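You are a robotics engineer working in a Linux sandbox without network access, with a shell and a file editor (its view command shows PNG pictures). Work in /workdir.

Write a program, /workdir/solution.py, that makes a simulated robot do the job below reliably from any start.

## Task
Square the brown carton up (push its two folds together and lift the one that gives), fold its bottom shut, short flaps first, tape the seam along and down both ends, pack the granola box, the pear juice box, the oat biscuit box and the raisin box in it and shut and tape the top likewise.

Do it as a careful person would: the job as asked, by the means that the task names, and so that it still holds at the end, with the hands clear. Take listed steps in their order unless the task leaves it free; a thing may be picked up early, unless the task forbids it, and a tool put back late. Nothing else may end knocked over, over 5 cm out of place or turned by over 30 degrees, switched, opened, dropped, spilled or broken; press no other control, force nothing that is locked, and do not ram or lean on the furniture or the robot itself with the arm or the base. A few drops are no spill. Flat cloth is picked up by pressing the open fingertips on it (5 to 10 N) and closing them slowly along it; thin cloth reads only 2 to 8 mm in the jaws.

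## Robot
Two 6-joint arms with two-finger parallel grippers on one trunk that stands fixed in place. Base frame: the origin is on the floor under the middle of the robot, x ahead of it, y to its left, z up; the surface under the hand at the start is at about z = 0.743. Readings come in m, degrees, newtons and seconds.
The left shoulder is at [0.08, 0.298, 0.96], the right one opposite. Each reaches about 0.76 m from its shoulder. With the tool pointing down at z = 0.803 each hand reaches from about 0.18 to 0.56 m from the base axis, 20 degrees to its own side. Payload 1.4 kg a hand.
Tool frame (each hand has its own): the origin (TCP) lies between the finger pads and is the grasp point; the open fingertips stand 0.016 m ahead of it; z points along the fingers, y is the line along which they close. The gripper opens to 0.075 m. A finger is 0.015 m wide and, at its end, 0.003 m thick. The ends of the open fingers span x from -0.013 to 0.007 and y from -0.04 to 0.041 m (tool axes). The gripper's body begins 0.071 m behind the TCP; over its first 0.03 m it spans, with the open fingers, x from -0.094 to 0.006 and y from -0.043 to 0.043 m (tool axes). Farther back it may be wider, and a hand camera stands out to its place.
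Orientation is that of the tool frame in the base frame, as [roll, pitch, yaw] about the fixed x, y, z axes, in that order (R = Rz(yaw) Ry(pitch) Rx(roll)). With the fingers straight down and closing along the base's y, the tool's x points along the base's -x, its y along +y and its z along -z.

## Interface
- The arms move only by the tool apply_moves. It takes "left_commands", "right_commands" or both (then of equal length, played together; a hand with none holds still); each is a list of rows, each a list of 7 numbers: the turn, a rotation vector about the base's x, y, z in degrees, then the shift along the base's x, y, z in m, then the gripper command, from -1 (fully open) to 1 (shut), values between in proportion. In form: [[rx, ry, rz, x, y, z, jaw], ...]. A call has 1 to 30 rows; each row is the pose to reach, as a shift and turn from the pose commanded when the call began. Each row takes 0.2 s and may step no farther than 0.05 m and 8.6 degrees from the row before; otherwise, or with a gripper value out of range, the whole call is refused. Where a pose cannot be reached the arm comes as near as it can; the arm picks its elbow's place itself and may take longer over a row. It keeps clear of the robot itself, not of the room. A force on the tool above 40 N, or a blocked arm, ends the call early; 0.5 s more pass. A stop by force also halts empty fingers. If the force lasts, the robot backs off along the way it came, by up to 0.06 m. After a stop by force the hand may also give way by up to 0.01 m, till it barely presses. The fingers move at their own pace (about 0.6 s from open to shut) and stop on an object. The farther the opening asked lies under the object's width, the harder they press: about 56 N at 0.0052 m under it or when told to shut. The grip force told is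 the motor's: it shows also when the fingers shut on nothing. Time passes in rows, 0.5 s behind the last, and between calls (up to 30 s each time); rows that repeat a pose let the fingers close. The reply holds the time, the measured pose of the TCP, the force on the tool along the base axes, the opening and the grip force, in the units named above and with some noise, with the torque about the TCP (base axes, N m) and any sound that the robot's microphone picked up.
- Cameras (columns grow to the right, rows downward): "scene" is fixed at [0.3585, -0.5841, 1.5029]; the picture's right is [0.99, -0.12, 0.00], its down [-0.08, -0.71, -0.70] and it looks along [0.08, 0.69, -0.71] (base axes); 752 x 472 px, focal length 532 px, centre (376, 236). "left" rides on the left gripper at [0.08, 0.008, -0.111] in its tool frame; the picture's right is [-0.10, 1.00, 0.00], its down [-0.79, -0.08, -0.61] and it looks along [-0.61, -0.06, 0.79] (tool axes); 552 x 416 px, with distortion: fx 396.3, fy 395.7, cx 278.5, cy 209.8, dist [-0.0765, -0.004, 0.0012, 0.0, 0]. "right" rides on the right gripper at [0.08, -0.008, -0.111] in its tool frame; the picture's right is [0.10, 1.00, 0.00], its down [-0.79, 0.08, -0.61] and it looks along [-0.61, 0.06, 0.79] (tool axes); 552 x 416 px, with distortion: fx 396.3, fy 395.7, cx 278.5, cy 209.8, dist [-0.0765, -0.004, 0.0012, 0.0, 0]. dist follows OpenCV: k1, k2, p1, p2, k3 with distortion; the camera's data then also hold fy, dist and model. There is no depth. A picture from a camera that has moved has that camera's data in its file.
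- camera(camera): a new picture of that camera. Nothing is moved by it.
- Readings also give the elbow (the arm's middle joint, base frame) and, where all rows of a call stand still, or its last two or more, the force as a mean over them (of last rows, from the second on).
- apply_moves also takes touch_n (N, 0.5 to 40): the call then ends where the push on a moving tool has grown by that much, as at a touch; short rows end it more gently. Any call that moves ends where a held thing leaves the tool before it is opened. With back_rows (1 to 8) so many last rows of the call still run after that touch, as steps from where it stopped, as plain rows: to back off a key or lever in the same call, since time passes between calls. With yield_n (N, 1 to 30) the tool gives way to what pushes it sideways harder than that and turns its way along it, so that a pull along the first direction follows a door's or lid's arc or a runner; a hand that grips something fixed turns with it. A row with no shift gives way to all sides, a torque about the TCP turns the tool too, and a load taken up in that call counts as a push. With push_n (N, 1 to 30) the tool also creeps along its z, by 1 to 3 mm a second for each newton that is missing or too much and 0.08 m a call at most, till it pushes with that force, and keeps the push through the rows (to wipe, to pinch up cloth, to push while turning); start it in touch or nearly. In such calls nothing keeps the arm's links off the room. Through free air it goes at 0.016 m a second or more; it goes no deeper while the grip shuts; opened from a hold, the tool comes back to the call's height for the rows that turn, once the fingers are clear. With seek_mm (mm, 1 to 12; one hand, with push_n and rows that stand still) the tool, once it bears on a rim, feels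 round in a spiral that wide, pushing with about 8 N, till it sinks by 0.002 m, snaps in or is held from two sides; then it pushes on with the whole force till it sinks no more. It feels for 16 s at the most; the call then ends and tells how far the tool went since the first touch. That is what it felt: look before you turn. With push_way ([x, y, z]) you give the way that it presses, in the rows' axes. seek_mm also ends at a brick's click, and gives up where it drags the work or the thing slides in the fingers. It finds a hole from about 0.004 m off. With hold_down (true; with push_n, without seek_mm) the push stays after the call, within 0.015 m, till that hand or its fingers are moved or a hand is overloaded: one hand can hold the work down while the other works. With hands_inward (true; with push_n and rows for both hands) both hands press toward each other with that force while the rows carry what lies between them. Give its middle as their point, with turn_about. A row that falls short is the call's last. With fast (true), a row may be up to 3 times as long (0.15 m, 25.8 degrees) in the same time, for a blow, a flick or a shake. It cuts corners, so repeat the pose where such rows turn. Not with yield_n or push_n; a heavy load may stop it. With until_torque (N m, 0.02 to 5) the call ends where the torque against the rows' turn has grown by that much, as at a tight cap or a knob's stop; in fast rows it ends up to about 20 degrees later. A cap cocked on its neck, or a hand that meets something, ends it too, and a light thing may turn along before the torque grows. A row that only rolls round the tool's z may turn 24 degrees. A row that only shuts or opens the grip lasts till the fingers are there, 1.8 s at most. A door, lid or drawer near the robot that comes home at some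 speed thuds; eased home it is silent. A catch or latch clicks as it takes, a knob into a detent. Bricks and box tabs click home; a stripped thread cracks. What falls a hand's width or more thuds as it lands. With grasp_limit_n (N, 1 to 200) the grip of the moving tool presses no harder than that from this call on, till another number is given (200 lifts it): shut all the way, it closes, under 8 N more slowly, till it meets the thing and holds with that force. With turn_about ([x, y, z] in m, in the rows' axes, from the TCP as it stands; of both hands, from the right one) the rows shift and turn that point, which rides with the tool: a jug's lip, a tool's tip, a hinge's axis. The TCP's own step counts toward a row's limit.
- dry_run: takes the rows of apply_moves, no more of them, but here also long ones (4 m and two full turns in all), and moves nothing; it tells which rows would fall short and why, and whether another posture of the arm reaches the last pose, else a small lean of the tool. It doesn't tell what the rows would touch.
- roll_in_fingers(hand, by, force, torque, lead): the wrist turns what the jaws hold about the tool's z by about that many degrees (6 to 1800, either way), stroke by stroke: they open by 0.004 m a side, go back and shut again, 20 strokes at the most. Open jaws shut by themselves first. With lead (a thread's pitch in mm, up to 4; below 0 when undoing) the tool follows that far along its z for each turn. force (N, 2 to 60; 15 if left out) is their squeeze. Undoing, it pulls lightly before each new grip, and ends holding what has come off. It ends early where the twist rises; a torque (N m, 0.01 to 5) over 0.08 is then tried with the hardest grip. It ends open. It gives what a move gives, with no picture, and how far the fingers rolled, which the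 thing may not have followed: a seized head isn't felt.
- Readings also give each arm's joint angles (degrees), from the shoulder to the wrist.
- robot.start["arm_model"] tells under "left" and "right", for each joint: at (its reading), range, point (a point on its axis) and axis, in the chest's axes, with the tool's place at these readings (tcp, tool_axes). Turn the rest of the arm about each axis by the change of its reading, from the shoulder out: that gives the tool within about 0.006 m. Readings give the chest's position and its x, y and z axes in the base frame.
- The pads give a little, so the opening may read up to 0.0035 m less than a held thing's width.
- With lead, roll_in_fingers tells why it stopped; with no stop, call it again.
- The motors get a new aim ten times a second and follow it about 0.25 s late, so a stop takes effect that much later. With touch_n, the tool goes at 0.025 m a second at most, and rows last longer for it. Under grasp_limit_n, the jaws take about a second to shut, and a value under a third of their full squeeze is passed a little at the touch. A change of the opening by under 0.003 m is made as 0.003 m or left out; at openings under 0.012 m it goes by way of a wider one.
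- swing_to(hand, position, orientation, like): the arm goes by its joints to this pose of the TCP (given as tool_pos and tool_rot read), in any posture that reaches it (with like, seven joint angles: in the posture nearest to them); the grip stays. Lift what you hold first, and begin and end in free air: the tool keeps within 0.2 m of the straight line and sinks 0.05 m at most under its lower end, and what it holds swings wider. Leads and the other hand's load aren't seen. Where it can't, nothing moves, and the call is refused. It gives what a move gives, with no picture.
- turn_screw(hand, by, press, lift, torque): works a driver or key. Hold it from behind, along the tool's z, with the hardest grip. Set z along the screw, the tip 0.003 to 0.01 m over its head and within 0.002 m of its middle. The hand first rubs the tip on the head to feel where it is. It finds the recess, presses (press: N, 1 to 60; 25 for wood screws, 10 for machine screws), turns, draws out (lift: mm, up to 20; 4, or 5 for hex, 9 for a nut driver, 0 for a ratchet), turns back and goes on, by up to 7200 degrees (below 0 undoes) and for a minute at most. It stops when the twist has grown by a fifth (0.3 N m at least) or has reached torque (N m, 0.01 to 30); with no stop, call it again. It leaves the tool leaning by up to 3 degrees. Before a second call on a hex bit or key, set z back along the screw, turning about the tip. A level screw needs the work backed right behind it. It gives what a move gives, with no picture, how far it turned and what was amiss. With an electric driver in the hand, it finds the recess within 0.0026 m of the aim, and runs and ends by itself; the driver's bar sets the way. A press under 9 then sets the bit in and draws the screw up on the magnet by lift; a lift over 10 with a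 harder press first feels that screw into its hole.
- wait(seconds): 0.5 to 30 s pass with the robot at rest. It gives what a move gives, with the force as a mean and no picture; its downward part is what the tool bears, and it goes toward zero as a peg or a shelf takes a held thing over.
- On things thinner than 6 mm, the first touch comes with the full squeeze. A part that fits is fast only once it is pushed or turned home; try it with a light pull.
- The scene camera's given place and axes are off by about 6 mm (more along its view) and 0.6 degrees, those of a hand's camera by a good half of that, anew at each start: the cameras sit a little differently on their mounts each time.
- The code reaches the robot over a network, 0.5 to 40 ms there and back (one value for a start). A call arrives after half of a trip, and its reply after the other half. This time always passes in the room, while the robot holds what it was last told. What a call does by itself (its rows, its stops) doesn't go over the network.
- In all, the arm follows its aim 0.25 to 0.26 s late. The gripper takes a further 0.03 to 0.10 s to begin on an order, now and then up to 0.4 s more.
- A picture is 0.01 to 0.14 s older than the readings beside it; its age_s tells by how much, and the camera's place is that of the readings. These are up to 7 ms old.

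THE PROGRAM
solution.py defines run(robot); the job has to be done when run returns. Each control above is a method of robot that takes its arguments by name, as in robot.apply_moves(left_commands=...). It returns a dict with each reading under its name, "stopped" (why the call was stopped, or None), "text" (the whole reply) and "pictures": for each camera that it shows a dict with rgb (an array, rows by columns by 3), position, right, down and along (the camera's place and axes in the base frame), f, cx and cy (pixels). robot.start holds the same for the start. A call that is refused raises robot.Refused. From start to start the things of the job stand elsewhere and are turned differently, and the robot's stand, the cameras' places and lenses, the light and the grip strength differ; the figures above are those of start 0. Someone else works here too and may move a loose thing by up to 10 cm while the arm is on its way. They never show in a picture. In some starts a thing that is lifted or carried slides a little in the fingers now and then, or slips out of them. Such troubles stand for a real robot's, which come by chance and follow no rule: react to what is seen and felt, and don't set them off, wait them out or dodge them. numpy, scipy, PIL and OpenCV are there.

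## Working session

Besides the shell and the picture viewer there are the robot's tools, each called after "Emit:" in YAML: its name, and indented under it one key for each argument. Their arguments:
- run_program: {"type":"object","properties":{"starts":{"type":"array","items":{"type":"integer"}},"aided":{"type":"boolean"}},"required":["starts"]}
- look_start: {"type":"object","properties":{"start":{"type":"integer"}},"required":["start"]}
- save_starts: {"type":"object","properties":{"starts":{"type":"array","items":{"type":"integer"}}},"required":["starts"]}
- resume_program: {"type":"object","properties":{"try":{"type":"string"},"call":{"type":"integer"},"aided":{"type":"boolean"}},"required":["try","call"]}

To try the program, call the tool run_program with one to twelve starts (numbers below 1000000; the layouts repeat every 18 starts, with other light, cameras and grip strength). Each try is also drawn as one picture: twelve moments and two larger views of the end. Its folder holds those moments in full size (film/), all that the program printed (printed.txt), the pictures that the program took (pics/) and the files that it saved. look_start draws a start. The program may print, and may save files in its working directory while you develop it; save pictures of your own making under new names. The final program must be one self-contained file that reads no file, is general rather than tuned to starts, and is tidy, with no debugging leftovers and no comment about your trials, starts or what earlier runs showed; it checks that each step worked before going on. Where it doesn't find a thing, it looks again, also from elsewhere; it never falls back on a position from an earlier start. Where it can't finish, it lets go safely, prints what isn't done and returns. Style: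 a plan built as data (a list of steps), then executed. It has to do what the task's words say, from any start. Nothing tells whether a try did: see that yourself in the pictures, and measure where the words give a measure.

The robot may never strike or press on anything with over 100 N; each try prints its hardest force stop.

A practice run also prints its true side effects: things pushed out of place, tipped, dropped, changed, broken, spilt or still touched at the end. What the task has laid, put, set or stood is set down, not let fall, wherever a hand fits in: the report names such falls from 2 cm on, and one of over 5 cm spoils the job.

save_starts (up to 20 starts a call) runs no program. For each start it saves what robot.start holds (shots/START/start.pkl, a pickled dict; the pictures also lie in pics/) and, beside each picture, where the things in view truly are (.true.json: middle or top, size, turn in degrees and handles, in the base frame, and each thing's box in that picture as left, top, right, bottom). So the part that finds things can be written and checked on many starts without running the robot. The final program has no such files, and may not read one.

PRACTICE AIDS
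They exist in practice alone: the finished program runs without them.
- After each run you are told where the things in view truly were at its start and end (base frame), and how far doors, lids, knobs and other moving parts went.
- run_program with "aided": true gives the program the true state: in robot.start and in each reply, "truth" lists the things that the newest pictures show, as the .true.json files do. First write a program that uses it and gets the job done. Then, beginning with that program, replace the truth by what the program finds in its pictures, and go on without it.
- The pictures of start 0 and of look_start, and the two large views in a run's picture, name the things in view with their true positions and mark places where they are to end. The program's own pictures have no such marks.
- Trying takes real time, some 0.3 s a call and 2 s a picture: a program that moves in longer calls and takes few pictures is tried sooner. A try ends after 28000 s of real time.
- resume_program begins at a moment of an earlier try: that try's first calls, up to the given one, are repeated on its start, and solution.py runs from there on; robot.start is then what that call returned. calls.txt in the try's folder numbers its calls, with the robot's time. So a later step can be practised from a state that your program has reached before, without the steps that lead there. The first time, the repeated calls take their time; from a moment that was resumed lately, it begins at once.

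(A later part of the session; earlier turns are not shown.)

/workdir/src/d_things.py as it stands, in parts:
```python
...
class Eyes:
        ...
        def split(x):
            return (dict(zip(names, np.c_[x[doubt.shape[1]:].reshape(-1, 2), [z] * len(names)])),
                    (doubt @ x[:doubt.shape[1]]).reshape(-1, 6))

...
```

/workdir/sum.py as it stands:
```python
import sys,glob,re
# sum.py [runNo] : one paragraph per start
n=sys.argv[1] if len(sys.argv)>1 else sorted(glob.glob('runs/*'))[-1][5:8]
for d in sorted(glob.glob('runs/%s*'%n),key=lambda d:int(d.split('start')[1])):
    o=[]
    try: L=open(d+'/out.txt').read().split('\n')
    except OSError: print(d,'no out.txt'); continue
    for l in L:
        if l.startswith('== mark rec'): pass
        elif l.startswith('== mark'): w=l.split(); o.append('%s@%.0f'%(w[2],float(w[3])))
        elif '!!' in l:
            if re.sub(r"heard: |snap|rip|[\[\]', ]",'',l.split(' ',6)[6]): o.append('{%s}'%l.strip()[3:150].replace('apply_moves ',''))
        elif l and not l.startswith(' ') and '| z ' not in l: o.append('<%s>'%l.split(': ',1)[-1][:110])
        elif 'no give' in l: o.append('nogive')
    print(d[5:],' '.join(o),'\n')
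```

Emit:
run_program:
  starts: [3,21,19,4,23,29]
  aided: true

```text
start 3: the program ran to its end; ended at 1384 s after 873 calls; force stops 1, the hardest at 40 N; side effects: none; picture: runs/093_start3/film.png
truly, at the start (base frame, m): brown carton middle [0.467, -0.284, 0.746], turned -100.0 degrees; granola box middle [0.412, -0.008, 0.762], turned 172.0 degrees; brown carton inside top [0.423, -0.276, 0.832], turned -100.0 degrees; pear juice box middle [0.474, 0.119, 0.762], turned -103.0 degrees; oat biscuit box middle [0.646, -0.093, 0.759], turned 170.0 degrees; raisin box middle [0.539, -0.097, 0.756], turned -91.0 degrees; brown carton left bottom flap middle [0.384, -0.234, 0.753], turned to 0.0 degrees (shut 90.0, open 0.0); brown carton front bottom flap middle [0.374, -0.268, 0.746], turned to 0.0 degrees (shut 90.0, open 0.0); brown carton left wall middle [0.473, -0.249, 0.753], turned to 2.0 degrees (shut 90.0, open 0.0); brown carton back bottom flap middle [0.345, -0.435, 0.755], turned to 0.0 degrees (shut 90.0, open 0.0); brown carton right bottom flap middle [0.343, -0.471, 0.749], turned to -0.0 degrees (shut 90.0, open 0.0); brown carton back wall middle [0.438, -0.451, 0.755], turned to 178.0 degrees (shut 90.0, open 0.0); brown carton left top flap middle [0.561, -0.265, 0.753], turned to 0.0 degrees (shut 90.0, open 0.0); brown carton front top flap middle [0.559, -0.3, 0.746], turned to 0.0 degrees (shut 90.0, open 0.0); brown carton right wall middle [0.431, -0.486, 0.749], turned to 2.0 degrees (shut 90.0, open 0.0); brown carton back top flap middle [0.53, -0.468, 0.755], turned to 0.0 degrees (shut 90.0, open 0.0)
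truly, at the end (base frame, m): brown carton middle [0.479, -0.101, 0.796], turned -44.0 degrees; brown carton back wall middle [0.358, -0.225, 0.796], turned to 90.2 degrees (shut 90.0, open 0.0); brown carton back top flap middle [0.388, -0.194, 0.847], turned to 90.2 degrees (shut 90.0, open 0.0)
truly, parts that move: brown carton left bottom flap turns from 90 (shut) to 0 (open) degrees: 0 at the start, -0.9 to 106.3 on the way, 89.7 at the end; brown carton front bottom flap turns from 90 (shut) to 0 (open) degrees: 0 at the start, -3.7 to 90.3 on the way, 90 at the end; brown carton left wall turns from 90 (shut) to 0 (open) degrees: 2 at the start, 2 to 135 on the way, 89.8 at the end; brown carton back bottom flap turns from 90 (shut) to 0 (open) degrees: 0 at the start, -8.5 to 90.3 on the way, 90 at the end; brown carton right bottom flap turns from 90 (shut) to 0 (open) degrees: -0 at the start, -0 to 108.3 on the way, 89.7 at the end; brown carton back wall turns from 90 (shut) to 0 (open) degrees: 178 at the start, 45 to 178 on the way, 90.2 at the end; brown carton left top flap turns from 90 (shut) to 0 (open) degrees: 0 at the start, -1 to 106.3 on the way, 90 at the end; brown carton front top flap turns from 90 (shut) to 0 (open) degrees: 0 at the start, -7.3 to 90.3 on the way, 90.3 at the end

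start 21: the program ran to its end; ended at 1466 s after 900 calls; force stops 0; side effects: none; picture: runs/093_start21/film.png
truly, at the start (base frame, m): brown carton middle [0.484, -0.186, 0.749], turned -100.0 degrees; granola box middle [0.429, 0.091, 0.766], turned 172.0 degrees; brown carton inside top [0.44, -0.178, 0.836], turned -100.0 degrees; pear juice box middle [0.491, 0.217, 0.766], turned -103.0 degrees; oat biscuit box middle [0.663, 0.006, 0.763], turned 170.0 degrees; raisin box middle [0.556, 0.002, 0.76], turned -91.0 degrees; brown carton front bottom flap middle [0.391, -0.169, 0.749], turned to 0.0 degrees (shut 90.0, open 0.0); brown carton left bottom flap middle [0.401, -0.136, 0.756], turned to 0.0 degrees (shut 90.0, open 0.0); brown carton back bottom flap middle [0.362, -0.337, 0.759], turned to 0.0 degrees (shut 90.0, open 0.0); brown carton right bottom flap middle [0.36, -0.372, 0.752], turned to -0.0 degrees (shut 90.0, open 0.0); brown carton left wall middle [0.49, -0.151, 0.756], turned to 2.0 degrees (shut 90.0, open 0.0); brown carton back wall middle [0.455, -0.353, 0.759], turned to 178.0 degrees (shut 90.0, open 0.0); brown carton right wall middle [0.449, -0.388, 0.752], turned to 2.0 degrees (shut 90.0, open 0.0); brown carton left top flap middle [0.578, -0.166, 0.756], turned to 0.0 degrees (shut 90.0, open 0.0); brown carton front top flap middle [0.576, -0.202, 0.749], turned to 0.0 degrees (shut 90.0, open 0.0); brown carton back top flap middle [0.547, -0.369, 0.759], turned to 0.0 degrees (shut 90.0, open 0.0)
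truly, at the end (base frame, m): brown carton middle [0.464, -0.08, 0.8], turned -129.0 degrees; pear juice box middle [0.459, -0.007, 0.783], turned 49.0 degrees; oat biscuit box middle [0.677, -0.005, 0.763], turned 170.0 degrees; raisin box middle [0.408, -0.074, 0.766], turned -131.0 degrees; brown carton right top flap middle [0.32, -0.119, 0.89], turned to 1.4 degrees (shut 90.0, open 0.0); brown carton back top flap middle [0.329, 0.029, 0.894], turned to 0.8 degrees (shut 90.0, open 0.0); brown carton right wall middle [0.319, -0.12, 0.8], turned to 90.0 degrees (shut 90.0, open 0.0); brown carton front top flap middle [0.463, -0.079, 0.894], turned to 1.0 degrees (shut 90.0, open 0.0); brown carton back wall middle [0.329, 0.03, 0.8], turned to 90.0 degrees (shut 90.0, open 0.0); brown carton left top flap middle [0.473, 0.069, 0.89], turned to 0.4 degrees (shut 90.0, open 0.0); brown carton back bottom flap middle [0.362, 0.002, 0.749], turned to 90.1 degrees (shut 90.0, open 0.0); brown carton left wall middle [0.473, 0.07, 0.8], turned to 90.0 degrees (shut 90.0, open 0.0); brown carton front bottom flap middle [0.43, -0.053, 0.749], turned to 90.1 degrees (shut 90.0, open 0.0); brown carton left bottom flap middle [0.446, 0.036, 0.753], turned to 89.8 degrees (shut 90.0, open 0.0)
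truly, parts that move: brown carton front bottom flap turns from 90 (shut) to 0 (open) degrees: 0 at the start, -3.8 to 90.3 on the way, 90.1 at the end; brown carton left bottom flap turns from 90 (shut) to 0 (open) degrees: 0 at the start, -0.5 to 105.6 on the way, 89.8 at the end; brown carton back bottom flap turns from 90 (shut) to 0 (open) degrees: 0 at the start, -8.9 to 90.3 on the way, 90.1 at the end; brown carton right bottom flap turns from 90 (shut) to 0 (open) degrees: -0 at the start, -0 to 106.8 on the way, 89.8 at the end; brown carton left wall turns from 90 (shut) to 0 (open) degrees: 2 at the start, 2 to 135 on the way, 90 at the end; brown carton back wall turns from 90 (shut) to 0 (open) degrees: 178 at the start, 45 to 178 on the way, 90 at the end; brown carton right wall turns from 90 (shut) to 0 (open) degrees: 2 at the start, 2 to 135 on the way, 90 at the end; brown carton left top flap turns from 90 (shut) to 0 (open) degrees: 0 at the start, 0 to 0.4 on the way, 0.4 at the end

start 19: the program ran to its end; ended at 1619 s after 1124 calls; force stops 0; side effects: none; picture: runs/093_start19/film.png
truly, at the start (base frame, m): brown carton middle [0.386, -0.292, 0.746], turned -124.0 degrees; granola box middle [0.249, -0.106, 0.762], turned 20.0 degrees; brown carton inside top [0.349, -0.267, 0.832], turned -124.0 degrees; pear juice box middle [0.316, 0.097, 0.762], turned 77.0 degrees; oat biscuit box middle [0.469, -0.095, 0.759], turned 1.0 degrees; raisin box middle [0.493, 0.137, 0.756], turned 176.0 degrees; brown carton left bottom flap middle [0.331, -0.213, 0.753], turned to 0.0 degrees (shut 90.0, open 0.0); brown carton front bottom flap middle [0.308, -0.24, 0.746], turned to 0.0 degrees (shut 90.0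, open 0.0); brown carton left wall middle [0.406, -0.263, 0.753], turned to 2.0 degrees (shut 90.0, open 0.0); brown carton back bottom flap middle [0.213, -0.381, 0.756], turned to 0.0 degrees (shut 90.0, open 0.0); brown carton back wall middle [0.291, -0.433, 0.756], turned to 178.0 degrees (shut 90.0, open 0.0); brown carton left top flap middle [0.48, -0.313, 0.753], turned to 0.0 degrees (shut 90.0, open 0.0); brown carton front top flap middle [0.464, -0.345, 0.746], turned to 0.0 degrees (shut 90.0, open 0.0); brown carton back top flap middle [0.369, -0.486, 0.756], turned to 0.0 degrees (shut 90.0, open 0.0); leaflet middle [0.676, -0.353, 0.877], turned -96.0 degrees
truly, at the end (base frame, m): brown carton middle [0.428, -0.104, 0.796], turned -51.0 degrees; brown carton back top flap middle [0.327, -0.187, 0.847], turned to 90.2 degrees (shut 90.0, open 0.0); brown carton back wall middle [0.294, -0.214, 0.796], turned to 90.2 degrees (shut 90.0, open 0.0); red tape gun middle [0.285, -0.703, 0.773], turned 2.0 degrees; brown carton left top flap middle [0.311, -0.098, 0.843], turned to 89.9 degrees (shut 90.0, open 0.0); brown carton front top flap middle [0.395, -0.131, 0.847], turned to 90.0 degrees (shut 90.0, open 0.0)
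truly, parts that move: brown carton left bottom flap turns from 90 (shut) to 0 (open) degrees: 0 at the start, -1.1 to 106.9 on the way, 89.7 at the end; brown carton front bottom flap turns from 90 (shut) to 0 (open) degrees: 0 at the start, -1.8 to 90.3 on the way, 90 at the end; brown carton left wall turns from 90 (shut) to 0 (open) degrees: 2 at the start, 2 to 135 on the way, 89.8 at the end; brown carton back bottom flap turns from 90 (shut) to 0 (open) degrees: 0 at the start, -8.6 to 90.3 on the way, 89.8 at the end; brown carton back wall turns from 90 (shut) to 0 (open) degrees: 178 at the start, 45 to 178 on the way, 90.2 at the end; brown carton left top flap turns from 90 (shut) to 0 (open) degrees: 0 at the start, -2.7 to 106.5 on the way, 89.9 at the end; brown carton front top flap turns from 90 (shut) to 0 (open) degrees: 0 at the start, -8.4 to 90.3 on the way, 90 at the end; brown carton back top flap turns from 90 (shut) to 0 (open) degrees: 0 at the start, -4.3 to 90.3 on the way, 90.2 at the end

start 4: the program ran to its end; ended at 1361 s after 899 calls; force stops 0; side effects: none; picture: runs/093_start4/film.png
truly, at the start (base frame, m): granola box middle [0.441, -0.017, 0.75], turned -67.0 degrees; brown carton inside top [0.462, -0.29, 0.82], turned -80.0 degrees; pear juice box middle [0.522, 0.103, 0.75], turned -131.0 degrees; oat biscuit box middle [0.594, -0.067, 0.747], turned 130.0 degrees; raisin box middle [0.649, 0.049, 0.744], turned -95.0 degrees; brown carton left bottom flap middle [0.411, -0.264, 0.741], turned to 0.0 degrees (shut 90.0, open 0.0); brown carton front bottom flap middle [0.413, -0.299, 0.734], turned to 0.0 degrees (shut 90.0, open 0.0); brown carton left wall middle [0.499, -0.248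, 0.741], turned to 2.0 degrees (shut 90.0, open 0.0); brown carton back bottom flap middle [0.443, -0.466, 0.744], turned to 0.0 degrees (shut 90.0, open 0.0); brown carton left top flap middle [0.588, -0.232, 0.741], turned to 0.0 degrees (shut 90.0, open 0.0); brown carton front top flap middle [0.598, -0.265, 0.734], turned to 0.0 degrees (shut 90.0, open 0.0); brown carton right bottom flap middle [0.453, -0.5, 0.737], turned to -0.0 degrees (shut 90.0, open 0.0); brown carton back wall middle [0.536, -0.449, 0.744], turned to 178.0 degrees (shut 90.0, open 0.0); brown carton right wall middle [0.542, -0.484, 0.737], turned to 2.0 degrees (shut 90.0, open 0.0); brown carton back top flap middle [0.628, -0.433, 0.744], turned to 0.0 degrees (shut 90.0, open 0.0); brown carton right top flap middle [0.63, -0.468, 0.737], turned to -0.0 degrees (shut 90.0, open 0.0)
truly, at the end (base frame, m): brown carton middle [0.489, -0.092, 0.784], turned -46.0 degrees; brown carton back wall middle [0.366, -0.214, 0.784], turned to 90.4 degrees (shut 90.0, open 0.0); brown carton back top flap middle [0.397, -0.184, 0.835], turned to 90.2 degrees (shut 90.0, open 0.0)
truly, parts that move: brown carton left bottom flap turns from 90 (shut) to 0 (open) degrees: 0 at the start, -0.6 to 106.9 on the way, 89.7 at the end; brown carton front bottom flap turns from 90 (shut) to 0 (open) degrees: 0 at the start, -7.8 to 90.3 on the way, 90 at the end; brown carton left wall turns from 90 (shut) to 0 (open) degrees: 2 at the start, 2 to 129.7 on the way, 89.6 at the end; brown carton back bottom flap turns from 90 (shut) to 0 (open) degrees: 0 at the start, -8.9 to 90.3 on the way, 90 at the end; brown carton left top flap turns from 90 (shut) to 0 (open) degrees: 0 at the start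, 0 to 106.1 on the way, 89.9 at the end; brown carton front top flap turns from 90 (shut) to 0 (open) degrees: 0 at the start, -8.7 to 90.3 on the way, 90.1 at the end; brown carton right bottom flap turns from 90 (shut) to 0 (open) degrees: -0 at the start, -1 to 106.9 on the way, 89.7 at the end; brown carton back wall turns from 90 (shut) to 0 (open) degrees: 178 at the start, 50.3 to 178 on the way, 90.4 at the end

start 23: the program ran to its end; ended at 2572 s after 1702 calls; force stops 2, the hardest at 40 N; side effects: none; picture: runs/093_start23/film.png
truly, at the start (base frame, m): brown carton middle [0.464, -0.256, 0.74], turned -101.0 degrees; granola box middle [0.457, -0.068, 0.756], turned -99.0 degrees; brown carton inside top [0.42, -0.248, 0.827], turned -101.0 degrees; pear juice box middle [0.517, 0.076, 0.756], turned 100.0 degrees; oat biscuit box middle [0.692, -0.052, 0.753], turned -109.0 degrees; raisin box middle [0.614, 0.085, 0.75], turned 103.0 degrees; brown carton front bottom flap middle [0.372, -0.239, 0.74], turned to 0.0 degrees (shut 90.0, open 0.0); brown carton left bottom flap middle [0.382, -0.205, 0.747], turned to 0.0 degrees (shut 90.0, open 0.0); brown carton back bottom flap middle [0.341, -0.406, 0.75], turned to 0.0 degrees (shut 90.0, open 0.0); brown carton left wall middle [0.47, -0.222, 0.747], turned to 2.0 degrees (shut 90.0, open 0.0); brown carton back wall middle [0.433, -0.423, 0.75], turned to 178.0 degrees (shut 90.0, open 0.0); brown carton left top flap middle [0.559, -0.238, 0.747], turned to 0.0 degrees (shut 90.0, open 0.0); brown carton front top flap middle [0.556, -0.273, 0.74], turned to 0.0 degrees (shut 90.0, open 0.0); brown carton back top flap middle [0.525, -0.44, 0.75],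 turned to 0.0 degrees (shut 90.0, open 0.0)
truly, at the end (base frame, m): brown carton middle [0.472, -0.084, 0.79], turned -129.0 degrees; granola box middle [0.397, -0.097, 0.763], turned -132.0 degrees; oat biscuit box middle [0.686, -0.012, 0.753], turned -115.0 degrees; raisin box middle [0.463, -0.005, 0.757], turned -131.0 degrees; brown carton right top flap middle [0.328, -0.124, 0.88], turned to -0.0 degrees (shut 90.0, open 0.0); brown carton back top flap middle [0.336, 0.025, 0.884], turned to -0.1 degrees (shut 90.0, open 0.0); brown carton right wall middle [0.328, -0.124, 0.79], turned to 89.7 degrees (shut 90.0, open 0.0); brown carton front top flap middle [0.472, -0.083, 0.884], turned to 0.4 degrees (shut 90.0, open 0.0); brown carton back wall middle [0.336, 0.025, 0.79], turned to 90.3 degrees (shut 90.0, open 0.0); brown carton left top flap middle [0.48, 0.065, 0.88], turned to 1.4 degrees (shut 90.0, open 0.0); brown carton back bottom flap middle [0.37, -0.002, 0.74], turned to 90.1 degrees (shut 90.0, open 0.0); brown carton left wall middle [0.481, 0.066, 0.79], turned to 89.7 degrees (shut 90.0, open 0.0); brown carton front bottom flap middle [0.438, -0.056, 0.74], turned to 90.1 degrees (shut 90.0, open 0.0); brown carton left bottom flap middle [0.454, 0.032, 0.744], turned to 89.8 degrees (shut 90.0, open 0.0)
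truly, parts that move: brown carton front bottom flap turns from 90 (shut) to 0 (open) degrees: 0 at the start, -7.3 to 90.3 on the way, 90.1 at the end; brown carton left bottom flap turns from 90 (shut) to 0 (open) degrees: 0 at the start, -0.7 to 106.8 on the way, 89.8 at the end; brown carton back bottom flap turns from 90 (shut) to 0 (open) degrees: 0 at the start, -8.5 to 90.3 on the way, 90.1 at the end; brown carton left wall turns from 90 (shut) to 0 (open) degrees: 2 at the start, 2 to 135 on the way, 89.7 at the end; brown carton back wall turns from 90 (shut) to 0 (open) degrees: 178 at the start, 45 to 178 on the way, 90.3 at the end; brown carton left top flap turns from 90 (shut) to 0 (open) degrees: 0 at the start, 0 to 4.5 on the way, 1.4 at the end; brown carton front top flap turns from 90 (shut) to 0 (open) degrees: 0 at the start, -8.3 to 7.1 on the way, 0.4 at the end; brown carton back top flap turns from 90 (shut) to 0 (open) degrees: 0 at the start, -2.7 to 7.3 on the way, -0.1 at the end

start 29: the program ran to its end; ended at 1288 s after 875 calls; force stops 0; side effects: none; picture: runs/093_start29/film.png
truly, at the start (base frame, m): brown carton middle [0.486, -0.12, 0.741], turned -104.0 degrees; granola box middle [0.622, 0.221, 0.758], turned 59.0 degrees; brown carton inside top [0.443, -0.109, 0.828], turned -104.0 degrees; pear juice box middle [0.318, 0.061, 0.758], turned -77.0 degrees; oat biscuit box middle [0.645, 0.117, 0.755], turned 7.0 degrees; raisin box middle [0.372, 0.188, 0.752], turned -28.0 degrees; brown carton back bottom flap middle [0.355, -0.263, 0.751], turned to 0.0 degrees (shut 90.0, open 0.0); brown carton front bottom flap middle [0.395, -0.098, 0.741], turned to 0.0 degrees (shut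 90.0, open 0.0); brown carton left bottom flap middle [0.407, -0.065, 0.748], turned to 0.0 degrees (shut 90.0, open 0.0); brown carton right bottom flap middle [0.35, -0.298, 0.744], turned to -0.0 degrees (shut 90.0, open 0.0); brown carton back wall middle [0.446, -0.285, 0.751], turned to 178.0 degrees (shut 90.0, open 0.0); brown carton left wall middle [0.494, -0.086, 0.748], turned to 2.0 degrees (shut 90.0, open 0.0); brown carton right wall middle [0.438, -0.319, 0.744], turned to 2.0 degrees (shut 90.0, open 0.0); brown carton back top flap middle [0.537, -0.307, 0.751], turned to 0.0 degrees (shut 90.0, open 0.0); brown carton front top flap middle [0.577, -0.142, 0.741], turned to 0.0 degrees (shut 90.0, open 0.0); brown carton left top flap middle [0.582, -0.107, 0.748], turned to 0.0 degrees (shut 90.0, open 0.0)
truly, at the end (base frame, m): brown carton middle [0.49, -0.086, 0.792], turned -44.0 degrees; brown carton back wall middle [0.37, -0.212, 0.792], turned to 90.3 degrees (shut 90.0, open 0.0); brown carton back top flap middle [0.4, -0.18, 0.843], turned to 90.2 degrees (shut 90.0, open 0.0); brown carton right top flap middle [0.487, -0.203, 0.839], turned to 90.0 degrees (shut 90.0, open 0.0)
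truly, parts that move: brown carton back bottom flap turns from 90 (shut) to 0 (open) degrees: 0 at the start, -8.2 to 90.3 on the way, 90 at the end; brown carton front bottom flap turns from 90 (shut) to 0 (open) degrees: 0 at the start, -4.6 to 90.3 on the way, 90 at the end; brown carton left bottom flap turns from 90 (shut) to 0 (open) degrees: 0 at the start, -1.2 to 106.9 on the way, 89.7 at the end; brown carton right bottom flap turns from 90 (shut) to 0 (open) degrees: -0 at the start, -0 to 107.1 on the way, 89.7 at the end; brown carton back wall turns from 90 (shut) to 0 (open) degrees: 178 at the start, 45 to 178 on the way, 90.3 at the end; brown carton left wall turns from 90 (shut) to 0 (open) degrees: 2 at the start, 2 to 135 on the way, 89.7 at the end; brown carton right wall turns from 90 (shut) to 0 (open) degrees: 2 at the start, 2 to 135 on the way, 89.7 at the end; brown carton back top flap turns from 90 (shut) to 0 (open) degrees: 0 at the start, -0.2 to 90.3 on the way, 90.2 at the end
```

```bash
cd /workdir && python3 sum.py 093 | cut -c1-260
```

```text
093_start3 survey@20 {178.0 ['stopped in row 11 (left hand): the force on the tool passed its limit at 40 N (the readings are from after the stop); the comma} <the arms have stopped: stopped in row 11 (left hand): the force on the tool passed its limit at 40 N

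093_start4 survey@20 square@179 stand@203 shorts@281 longs@384 tape@523 flip@590 pack1@662 <the pear juice box does not sit in the jaws> fail1@682 <the pear juice box has been moved> fail2@701 <the pear juice box has been moved> fail3@718 pack2@776 pack3@836 {

093_start19 survey@20 {46.7 ["left hand out of reach, approached as far as the arm can: row 9 (row 9: the arm would meet the robot's body; short by 0.003 m an} {48.6 ["left hand out of reach, approached as far as the arm can: row 1 (row 1: the arm would meet t

093_start21 survey@24 square@176 stand@201 shorts@277 longs@380 tape@525 flip@626 pack1@693 pack2@735 pack3@778 <no box can be grasped> fail1@850 <no box can be grasped> fail2@935 <no box can be grasped> fail3@1024 <no box can be grasped> fail4@1107 <no box ca

093_start23 survey@21 {78.5 ['stopped in row 8 (right hand): the force on the tool passed its limit at 40 N (the readings are from after the stop); the comman} <the arms have stopped: stopped in row 8 (right hand): the force on the tool passed its limit at 40 

093_start29 survey@22 square@106 stand@131 shorts@207 longs@310 <there is no place for the tape gun> fail1@371 tape@537 flip@628 pack1@692 pack2@733 pack3@821 pack4@863 shorts2@976 longs2@1086 tape2@1197 {1216.8 ['stopped in row 6 (right hand): the held thing 
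```

```bash
cd /workdir && cat src/l_boxes.py src/n_pack.py
```

```text
# ---------------------------------------------------------------- moving the boxes on the table

BOX_LEAN, BOX_OFFSET = combinations((0, 10, 20, 25, 30, 35, 40, 45), (-0.015, 0, 0.015))


def box_grasps(name):
    """Grasps across a box's width, the fingers leaning toward its x."""
    return Grasp(vec(BOX_OFFSET, 0, max(SIZE[name][2] - 0.008, 0.021)), Ry(180 - BOX_LEAN))


def both_ways(box):
    return [box, replace(box, yaw=box.yaw + 180)]


def ease_of_grasps(bench, box):
    return ease_of(bench, 'left', box, box_grasps(box.name))


def free_spots(bench, box, x, y, yaw):
    """How far a box would stay from all other things and from the table's edge at each of many poses."""
    along, across = combinations(np.linspace(-0.5, 0.5, 5), (-0.5, 0, 0.5))
    points = vec(x, y, bench.z + 0.01)[:, None] + turned(Rz(yaw)[..., None, :, :], vec(along, across, 0) * SIZE[box.name])
    others = bench.surroundings(box.name)[1:] + [bench.carton.footprint()]
    return np.minimum(distance_to(others, points), 3 * bench.from_edge(points)).min(axis=-1)


def drags_for(bench, box):
    """Ways to slide a box with fingertips on its top, as (goal, hand, aim); first those that leave it easiest to grasp."""
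    dip, roll, swivel = combinations((30, 40, 50, 60, 80, 100, 120), (-70, -35, 0, 35, 70), (-20, 0, 20))
    obstacles, steep, options = bench.obstacles(box.name), -np.abs(dip - 80), []
    for length, azimuth in zip(*combinations((0.04, 0.08, 0.12, 0.16, 0.2, 0.25), range(0, 360, 20))):
        shift = length * direction(azimuth)
        x, y, _ = (box.place + np.linspace(0, 1, 8)[:, None] * shift).T
        gaps = free_spots(bench, box, x, y, box.yaw)
        if gaps.min() < min(0.01, gaps[0] - 0.002) or gaps[-1] < 0.01:
            continue
        goal = replace(box, place=box.place + shift)
        merit = min(max(ease_of_grasps(bench, way).max() for way in both_ways(goal)), ENOUGH) - length / 100
        for hand in SIDE:
            outward = unit((box.place - ARM_BASE[hand]) * LEVEL)
            spots = UP + np.clip((dip[:, None] - 80) / 100, -0.2, 0.3) * outward @ Rz(box.yaw)
            aims = Aim(box.at(SIZE[box.name] * spots), slant(heading(outward) + swivel, dip, roll))
            spare = bench.robot.comfort(hand, [(aims.shifted(by), obstacles) for by in (0.04 * UP, ZERO, shift / 2, shift)], 0.0)
            best = np.argmax(np.minimum(spare, ENOUGH) + (steep - np.abs(roll) / 5 - np.abs(swivel)) / 10000)
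            if spare[best] > 0.004:
                options.append((merit + min(spare[best], ENOUGH) + steep[best] / 10000, goal, hand, aims[best]))
    return [option[1:] for option in sorted(options, key=lambda option: -option[0])]


def drag(bench, goal, hand, aim, press=3):
    """Slide a thing to a goal with shut fingertips that press on its top at an aim."""
    robot, thing = bench.robot, bench.things[goal.name]
    shift = goal.place - thing.place
    look_at(bench, hand, thing.name)
    start = aim.shifted(still_there(bench, thing).place - thing.place)
    robot.travel(bench.obstacles(), 0.0, **{hand: start.shifted(0.04 * UP)})
    robot.settle(hand)
    robot.move(step=0.005, **{hand: [start.shifted(0.004 * UP), start.shifted(-0.002 * UP, -press * UP)]})
    robot.move(step=0.012, **{hand: aim.shifted(shift - 0.002 * UP, press * (unit(shift) / 3 - UP))})
    robot.move(**{hand: aim.shifted(shift + 0.04 * UP)})
    bench.things[thing.name] = goal
    look_at(bench, hand, thing.name)


def carry_for(bench, box, suits):
    """How the left hand can carry a box to a place that suits, as (the box, grasp, goal); None where it cannot."""
    ease = [ease_of_grasps(bench, way) for way in both_ways(box)]
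    x, y, aside = combinations(np.arange(0.2, 0.72, 0.025), np.arange(-0.15, 0.7, 0.02), range(-60, 91, 30))
    reach = vec(x, y, 0) - ARM_BASE['left'] * LEVEL
    gaps = free_spots(bench, box, x, y, heading(reach) + aside)
    merit = (3 * np.minimum(gaps, 0.04) + np.minimum(y, 0.27) - np.maximum(np.abs(norm(reach) - 0.42), 0.08)
             - np.abs(aside) / 2000 - 0.1 * norm(vec(x, y, bench.z) - box.place))
    for i in [i for i in np.argsort(-merit) if gaps[i] > 0.02][:400 if np.max(ease) > 0.004 else 0]:
        goal = Thing(box.name, vec(x[i], y[i], bench.z), heading(reach[i]) + aside[i])
        spare = np.minimum(ease, ease_of_grasps(bench, goal) - 0.005)
        if spare.max() > 0.004 and suits(goal):
            way, best = np.unravel_index(np.argmax(np.minimum(spare, ENOUGH) - np.abs(BOX_OFFSET) / 5 - BOX_LEAN / 30000), spare.shape)
            return both_ways(box)[way], box_grasps(box.name)[best], goal
    return None


def move_box(bench, name, suits):
    """Bring a box to where suits(box) holds, if possible within easy reach of the left hand; tells whether it is there."""
    for _ in range(4):
        box = bench.things[name]
        if carry := carry_for(bench, box, suits):
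            bench.things[name], grasp, goal = carry
            pick_up(bench, 'left', name, grasp)
            put_down(bench, 'left', grasp, goal)
            return True
        drags = drags_for(bench, box)
        within_grasp = max(ease_of_grasps(bench, way).max() for way in both_ways(box)) > 0.004
        chosen = next(itertools.chain((way for way in drags[:6] if suits(way[0]) or carry_for(bench, way[0], suits)),
                                      (way for way in drags[6:] if suits(way[0])), () if within_grasp else drags), None)
        if chosen is None:
            return False
        drag(bench, *chosen)
        if suits(bench.things[name]):
            return True
    return False


# ---------------------------------------------------------------- turning the carton over and packing it

def slips(aims):
    """Which fingertips would meet the card with their narrow side, which does not grip."""
    return np.abs(aims.R[..., 0] @ unit(aims.force)) > 0.2


def pivot_hold(bench, carton):
    """The room to spare and the hands' aims for tipping the carton on by 90 degrees.

    It hangs between two shut fingertips, off its middle so that its weight helps. Only nearly level fingers hold it.
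    """
    shares = np.linspace(0, 1, 9)
    path = [replace(carton, place=carton.place + 0.02 * sin(180 * k) * UP, tip=carton.tip + 90 * k) for k in shares]
    x, z = (0.066, 0.0) if carton.tip < -90 else (0.01, 0.042)
    cone, dip, roll = combinations(range(-20, 36, 5), (0, 8), range(-90, 31, 30))
    stages, least = [{} for _ in path], min(map(bench.free_round, (path[0], path[-1])))
    for hand, side in SIDE.items():
        aims = [Aim(c.at(x, side * (LENGTH + CARD) / 2, z),
                    slant(c.yaw - side * (90 - cone), dip, -side * (roll + min(60, 120 * k))), -side * c.R[:, 1])
                for c, k in zip(path, shares)]
        tests = aims[::2] + [aim.shifted(-0.03 * aim.force) for aim in (aims[0], aims[-1])]
        spare = bench.robot.comfort(hand, [(aim, bench.surroundings()) for aim in tests], 0.0) - sum(map(slips, aims))
        best = np.argmax(np.minimum(spare, ENOUGH) - (np.abs(cone) + dip) / 30000)
        least = min(least, spare[best])
        for stage, aim in zip(stages, aims):
            stage[hand] = aim[best]
    return least, stages


def turn_over(bench):
    """Turn the carton from its open end onto its taped bottom."""
    robot = bench.robot
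    if not bench.carton.based:
        bench.carton = bench.last_seen = Carton(bench.carton.place, bench.carton.yaw, tip=-180.0, skew=0.0, based=True)
    while bench.carton.tip < 0:
        bring_carton(bench, (0.44, -0.04, 0), lambda *case: pivot_hold(*case)[0])
        start, stages = bench.carton, pivot_hold(bench, bench.carton)[1]
        robot.travel(bench.obstacles(), 0.0, **each(stages[0], lambda aim: aim.shifted(-0.03 * aim.force)))
        robot.settle(*SIDE)
        held = [each(stage, lambda aim: replace(aim, force=9 * aim.force)) for stage in stages]
        robot.follow([stages[0], held[0]], step=0.005, rest=2)
        robot.follow(held[1:-1], step=0.015, turn=6, rest=0)
        bench.carton = replace(start, tip=start.tip + 90)
        robot.follow(held[-1:], step=0.005, rest=2)
        peek(bench, 'scene')
        robot.follow([stages[-1], each(stages[-1], lambda aim: aim.shifted(-0.03 * aim.force))], step=0.012)
        bench.look()
        if bench.carton.tip == start.tip:
            raise Failed('the carton has not turned')


SLOTS = [(1, -1), (-1, -1), (1, 1), (-1, 1)]          # the corners of the carton's floor, in the order of filling
SWINGS = (0, -12, -24)                                # how the hand may lean across the carton as it comes in


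def in_slot(name, slot):
    """A box in a corner of the carton, in the carton's axes."""
    row, end = slot
    return Thing(name, vec(0.005 + 0.037 * row, end * (SIZE[name][0] / 2 + 0.011), 1.5 * CARD - HEIGHT / 2), 90 * end)


def on_table(carton, packed):
    return Thing(packed.name, carton.at(*packed.place), carton.yaw + packed.yaw)


def way_in(carton, box, grasp, swing):
    """Aims that lower a box down the middle of the carton and then bring it into its corner, tilted a little."""
    x, y, _ = box.place
    tilt, aims = 1 if x < 0 else -18, []
    for across, back, rise, lean in ((0, 0.012, HEIGHT + FLAP + 0.02, swing), (0, 0.01, 0.13, swing / 2 - 4),
                                     (0, 0.006, 0.06, -9), (x, 0.003, 0.05, tilt), (x, 0, 0.026 * abs(sin(tilt)), tilt)):
        R = carton.R @ Ry(lean) @ Rz(box.yaw)
        place = carton.at(across, y - np.sign(y) * back, box.place[2] + rise)
        aims.append(Aim(place + turned(R, grasp.p), R @ grasp.R, point=ZERO))
    return aims


def ease_of_packing(bench, carton, box):
    """The room to spare on the way in, for each swing and each grasp."""
    inside = carton.blocks(solid=False) + [replace(on_table(carton, other).blocks()[0], touchable=True)
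                                           for other in bench.packed.values()]
    return np.array([bench.robot.comfort('left', [(aim, inside) for aim in way_in(carton, box, box_grasps(box.name), swing)], 0.06)
                     for swing in SWINGS])


def room_to_pack(bench, carton):
    bench, spare = bench.imagined(), []
    for slot in SLOTS[len(bench.packed):]:
        box = in_slot(BOXES[0], slot)
        spare.append(ease_of_packing(bench, carton, box).max())
        bench.packed = {**bench.packed, slot: box}
        if spare[-1] < 0:
            break
    return 2 * min(spare)


def pack_a_box(bench):
    """Pack whichever box is the easiest to take."""
    robot = bench.robot
    bring_carton(bench, (0.41, -0.03, -40), room_to_pack)
    carton, slot = bench.carton, SLOTS[len(bench.packed)]
    inside = {box.name: ease_of_packing(bench, carton, in_slot(box.name, slot)) for box in bench.loose_boxes()}

    def best_grasp(*boxes):
        ways = [way for box in boxes for way in both_ways(box)]
        spare = np.array([np.minimum(ease_of_grasps(bench, way), inside[way.name]) for way in ways])
        awkward = (np.abs(SWINGS)[:, None] + np.abs(BOX_LEAN - 30) - 400 * BOX_OFFSET) / 30000
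        way, swing, grasp = np.unravel_index(np.argmax(spare - awkward), spare.shape)
        return (ways[way], box_grasps(ways[way].name)[grasp], SWINGS[swing]) if spare.max() > 0.003 else None

    if not (best_grasp(*bench.loose_boxes()) or any(move_box(bench, name, best_grasp) for name in inside)):
        raise Failed('no box can be grasped')
    box, grasp, swing = best_grasp(*bench.loose_boxes())
    bench.things[box.name] = box
    pick_up(bench, 'left', box.name, grasp)
    goal = in_slot(box.name, slot)
    way = way_in(carton, goal, grasp, swing)
    robot.travel(bench.surroundings(box.name) + carton.blocks(solid=False), pace=0.8, left=way[0])
    robot.settle('left')
    peek(bench, 'scene', 'left')
    robot.move(step=0.015, turn=4, left=way[1:-1])
    robot.settle('left')
    peek(bench, 'scene', 'left')
    robot.move(step=0.008, rest=2, left=way[-1])
    peek(bench, 'scene', 'left'); print('     ', box.name, grasp.p, to_rotvec(grasp.R), swing, (robot.place('left') - way[-1].p) @ carton.R * 1000)
    if norm(robot.place('left') - way[-1].p) > 0.018 or not sits_in_jaws(bench, 'left', box.name):
        raise Failed(f'the {box.name} does not reach the floor of the carton')
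    bench.packed[box.name] = goal
    del bench.things[box.name]
    let_go(bench, box.name, SIZE[box.name][1] + 0.009)
    robot.move(step=0.02, left=way[-2::-1])
    peek(bench, 'left'); packed_report(bench)
    bench.look()
```

```bash
cd /workdir && cat sum.py; python3 - <<'EOF'
import re,glob
for d in sorted(glob.glob('runs/093_*')):
    o=[]
    for l in open(d+'/out.txt'):
        l=l.rstrip()
        if l.startswith('== mark'):
            w=l.split()
            if not w[2].startswith('rec'): o.append('%s@%.0f'%(w[2],float(w[3])))
        elif l.startswith('   !!'): 
            if 'heard' not in l[:40]: o.append('{'+re.sub(r'apply_moves|approached as far as the arm can|\(the readings.*','',l[6:])[:110]+'}')
        elif l and not l.startswith((' ','tape','gran','pear')): o.append('<'+l[:50]+'>')
    print(d[5:],' '.join(o)); print()
EOF
```

```text
import sys,glob,re
# sum.py [runNo] : one paragraph per start
n=sys.argv[1] if len(sys.argv)>1 else sorted(glob.glob('runs/*'))[-1][5:8]
for d in sorted(glob.glob('runs/%s*'%n),key=lambda d:int(d.split('start')[1])):
    o=[]
    try: L=open(d+'/out.txt').read().split('\n')
    except OSError: print(d,'no out.txt'); continue
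    for l in L:
        if l.startswith('== mark rec'): pass
        elif l.startswith('== mark'): w=l.split(); o.append('%s@%.0f'%(w[2],float(w[3])))
        elif '!!' in l:
            if re.sub(r"heard: |snap|rip|[\[\]', ]",'',l.split(' ',6)[6]): o.append('{%s}'%l.strip()[3:150].replace('apply_moves ',''))
        elif l and not l.startswith(' ') and '| z ' not in l: o.append('<%s>'%l.split(': ',1)[-1][:110])
        elif 'no give' in l: o.append('nogive')
    print(d[5:],' '.join(o),'\n')
093_start19 survey@20 {46.7  ["left hand out of reach, : row 9 (row 9: the arm would meet the robot's body; short by 0.003 m and 0.0 } {48.6  ["left hand out of reach, : row 1 (row 1: the arm would meet the robot's body; short by 0.008 m and 1.0 } {50.4  ["left hand out of reach, : row 1 (row 1: the arm would meet the robot's body; short by 0.013 m and 1.0 } {52.1  ["left hand out of reach, : row 1 (row 1: the arm would meet the robot's body; short by 0.018 m and 2.0 } {53.8  ["left hand out of reach, : row 1 (row 1: the arm would meet the robot's body; short by 0.025 m and 2.0 } {55.4  ["left hand out of reach, : row 1 (row 1: the arm would meet the robot's body; short by 0.026 m and 2.0 } {57.5  ["left hand out of reach, : row 1 (row 1: the arm would meet the robot's body; short by 0.023 m and 2.0 } {58.9  ["left hand out of reach, : row 1 (row 1: the arm would meet the robot's body; short by 0.021 m and 2.0 } {60.4  ["left hand out of reach, : row 1 (row 1: the arm would meet the robot's body; short by 0.02 m and 2.0 d} {61.9  ["left hand out of reach, : row 1 (row 1: the arm would meet the robot's body; short by 0.021 m and 2.0 } square@168 {186.1  ["right hand out of reach, : row 1 (row 1: the arm can't take that pose from this posture; short by 0.0} stand@194 shorts@271 longs@373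 fail1@492 fail2@607 fail3@796 tape@918 flip@1044 pack1@1110 pack2@1158 pack3@1197 pack4@1260 shorts2@1358 {1447.9  ["right hand out of reach, : row 5 (row 5: the arm would meet the robot's body; short by 0.01 m and 1.} longs2@1471 tape2@1584 home@1613 clear@1619 end@1619

093_start21 survey@24 square@176 stand@201 shorts@277 longs@380 tape@525 flip@626 pack1@693 pack2@735 pack3@778 <pack a box: no box can be grasped> fail1@850 <pack a box: no box can be grasped> fail2@935 <pack a box: no box can be grasped> fail3@1024 <pack a box: no box can be grasped> fail4@1107 <pack a box: no box can be grasped> fail5@1194 <pack a box: no box can be grasped> fail6@1283 <pack a box: no box can be grasped> fail7@1369 <pack a box: no box can be grasped> fail8@1454 <GAVE UP (Failed) at pack4> end@1466

093_start23 survey@21 {78.5  ['stopped in row 8 (right hand): the force on the tool passed its limit at 40 N } <square the carton up: the arms have stopped: stopp> fail1@80 {111.9  ['stopped in row 8 (right hand): the force on the tool passed its limit at 40 N } <square the carton up: the arms have stopped: stopp> fail2@113 square@324 stand@349 shorts@467 longs@575 tape@724 flip@796 pack1@859 pack2@899 <pack a box: the raisin box has been moved> fail3@904 pack3@987 <pack a box: no box can be grasped> fail4@1202 <pack a box: the oat biscuit box has been moved> fail5@1224 <pack a box: no box can be grasped> fail6@1421 <pack a box: no box can be grasped> fail7@1654 <pack a box: no box can be grasped> fail8@1883 <pack a box: no box can be grasped> fail9@2107 <pack a box: no box can be grasped> fail10@2333 <pack a box: no box can be grasped> fail11@2557 <GAVE UP (Failed) at pack4> end@2571

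093_start29 survey@22 square@106 stand@131 shorts@207 longs@310 fail1@371 tape@537 flip@628 pack1@692 pack2@733 pack3@821 pack4@863 shorts2@976 longs2@1086 tape2@1197 {1216.8  ['stopped in row 6 (right hand): the held thing left the tool; the commanded pose is now the measured } <put the tape gun back: the arms have stopped: stop> fail2@1218 home@1284 clear@1288 end@1288

093_start3 survey@20 {178.0  ['stopped in row 11 (left hand): the force on the tool passed its limit at 40 N } <square the carton up: the arms have stopped: stopp> fail1@180 square@236 stand@260 <fold the short bottom flaps: the carton does not g> fail2@396 shorts@497 longs@601 tape@722 flip@815 pack1@889 pack2@930 pack3@971 pack4@1039 shorts2@1156 longs2@1260 tape2@1379 home@1379 clear@1384 end@1384

093_start4 survey@20 square@179 stand@203 shorts@281 longs@384 tape@523 flip@590 pack1@662 <pack a box: the pear juice box does not sit in the> fail1@682 <pack a box: the pear juice box has been moved> fail2@701 <pack a box: the pear juice box has been moved> fail3@718 pack2@776 pack3@836 {853.4  ['stopped in row 5 (left hand): the held thing left the tool; the commanded pose is now the measured on} <pack a box: the arms have stopped: stopped in row > fail4@855 pack4@959 shorts2@1106 longs2@1214 tape2@1331 home@1358 clear@1361 end@1361
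```

```bash
cd /workdir && awk '/mark pack3/,/mark fail2/' runs/093_start21/out.txt | cut -c1-200; echo; awk '/mark pack3/,/mark fail4/' runs/093_start23/out.txt | cut -c1-200
```

```text
== mark pack3 778.1 cpu 47
  > choose_station (0.40 -0.03 -39) -> (0.40 -0.03 -39) spare 0.015 
  > drag oat biscuit box (0.67 0.00 -11) -> (0.68 0.08 -11) left z [ 0.53 -0.55 -0.64] nx -0.77
   locate oat biscuit box 13 0.88 27
   spot True oat  7,-5,-0 | z -11
   locate oat biscuit box 13 0.85 26
   spot True oat  5,-3,0 | z -11
  > drag oat biscuit box (0.67 0.00 -10) -> (0.68 0.08 -10) left z [ 0.53 -0.55 -0.64] nx -0.77
   locate oat biscuit box 7 0.88 27
   spot True oat  7,-5,-1 | z -11
   locate oat biscuit box 13 0.85 26
   spot True oat  5,-3,0 | z -11
  > drag oat biscuit box (0.67 0.00 -10) -> (0.68 0.08 -10) left z [ 0.53 -0.55 -0.64] nx -0.77
   locate oat biscuit box 7 0.88 27
   spot True oat  8,-4,-0 | z -11
   locate oat biscuit box 13 0.85 26
   spot True oat  6,-5,0 | z -11
  > drag oat biscuit box (0.67 -0.00 -10) -> (0.68 0.08 -10) left z [ 0.53 -0.55 -0.64] nx -0.77
   locate oat biscuit box 7 0.89 27
   spot True oat  6,-5,-0 | z -11
   locate oat biscuit box 13 0.86 27
   spot True oat  5,-4,0 | z -11
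pack a box: no box can be grasped
== mark fail1 849.6 cpu 55
   see#234 t=860 [ 0.398 -0.027] yaw -39 skew -0 n2 f0 l-0 r4 sup 0.60/166 | err [ 2. -2. -3.] -1 wall 90.0 bb=90 fb=90 lb=90
== mark rec1 860.3 cpu 58
  > choose_station (0.40 -0.03 -39) -> (0.40 -0.03 -39) spare 0.015 
  > drag oat biscuit box (0.67 0.00 -10) -> (0.68 0.08 -10) left z [ 0.53 -0.55 -0.64] nx -0.77
   locate oat biscuit box 19 0.88 27
   spot True oat  6,-2,-0 | z -11
   locate oat biscuit box 13 0.85 27
   spot True oat  5,-3,0 | z -11
  > drag oat biscuit box (0.67 0.00 -10) -> (0.68 0.08 -10) left z [ 0.53 -0.55 -0.64] nx -0.77
   locate oat biscuit box 13 0.88 27
   spot True oat  7,-5,-1 | z -11
   locate oat biscuit box 13 0.85 26
   spot True oat  5,-3,0 | z -11
  > drag oat biscuit box (0.67 0.00 -10) -> (0.68 0.08 -10) left z [ 0.53 -0.55 -0.64] nx -0.77
   locate oat biscuit box 7 0.87 27
   spot True oat  5,-6,-1 | z -11
   locate oat biscuit box 13 0.85 26
   spot True oat  5,-5,0 | z -11
  > drag oat biscuit box (0.67 -0.00 -10) -> (0.68 0.08 -10) left z [ 0.53 -0.55 -0.64] nx -0.77
   locate oat biscuit box 13 0.89 27
   spot True oat  7,-3,-0 | z -11
   locate oat biscuit box 13 0.86 28
   spot True oat  5,-4,-0 | z -11
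pack a box: no box can be grasped
== mark fail2 935.4 cpu 66

== mark pack3 987.0 cpu 83
  > choose_station (0.40 -0.02 -39) -> (0.40 -0.02 -39) spare 0.016 
  > drag oat biscuit box (0.69 -0.01 65) -> (0.50 0.15 65) left z [ 0.6  -0.63 -0.5 ] nx -0.71
   locate oat biscuit box 13 0.9 32
   spot True oat  1,1,-0 | z -9
   locate oat biscuit box 7 0.37 8
   spot False oat  -192,161,-2 | z -9
   locate oat biscuit box 31 0.88 64
   spot True oat  -1,2,-1 | z -9
  > drag oat biscuit box (0.69 -0.01 66) -> (0.50 0.15 66) left z [ 0.6  -0.62 -0.5 ] nx -0.71
   locate oat biscuit box 13 0.91 32
   spot True oat  1,-1,-1 | z -9
   locate oat biscuit box 7 0.41 9
   spot False oat  -191,163,-1 | z -9
   locate oat biscuit box 31 0.87 59
   spot True oat  -1,3,-0 | z -9
  > drag oat biscuit box (0.68 -0.01 67) -> (0.49 0.15 67) left z [ 0.53 -0.55 -0.64] nx -0.77
   locate oat biscuit box 13 0.91 32
   spot True oat  1,1,-0 | z -9
   locate oat biscuit box 7 0.39 8
   spot False oat  -194,164,-0 | z -9
   locate oat biscuit box 31 0.88 64
   spot True oat  -4,0,-1 | z -9
  > drag oat biscuit box (0.68 -0.01 66) -> (0.49 0.15 66) left z [ 0.53 -0.55 -0.64] nx -0.77
   locate oat biscuit box 13 0.9 32
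   spot True oat  0,-1,-0 | z -9
   locate oat biscuit box 7 0.38 8
   spot False oat  -195,162,-1 | z -9
   locate oat biscuit box 13 0.48 31
   spot True oat  25,22,-85 | z -9
pack a box: no box can be grasped
== mark fail4 1201.5 cpu 106
```

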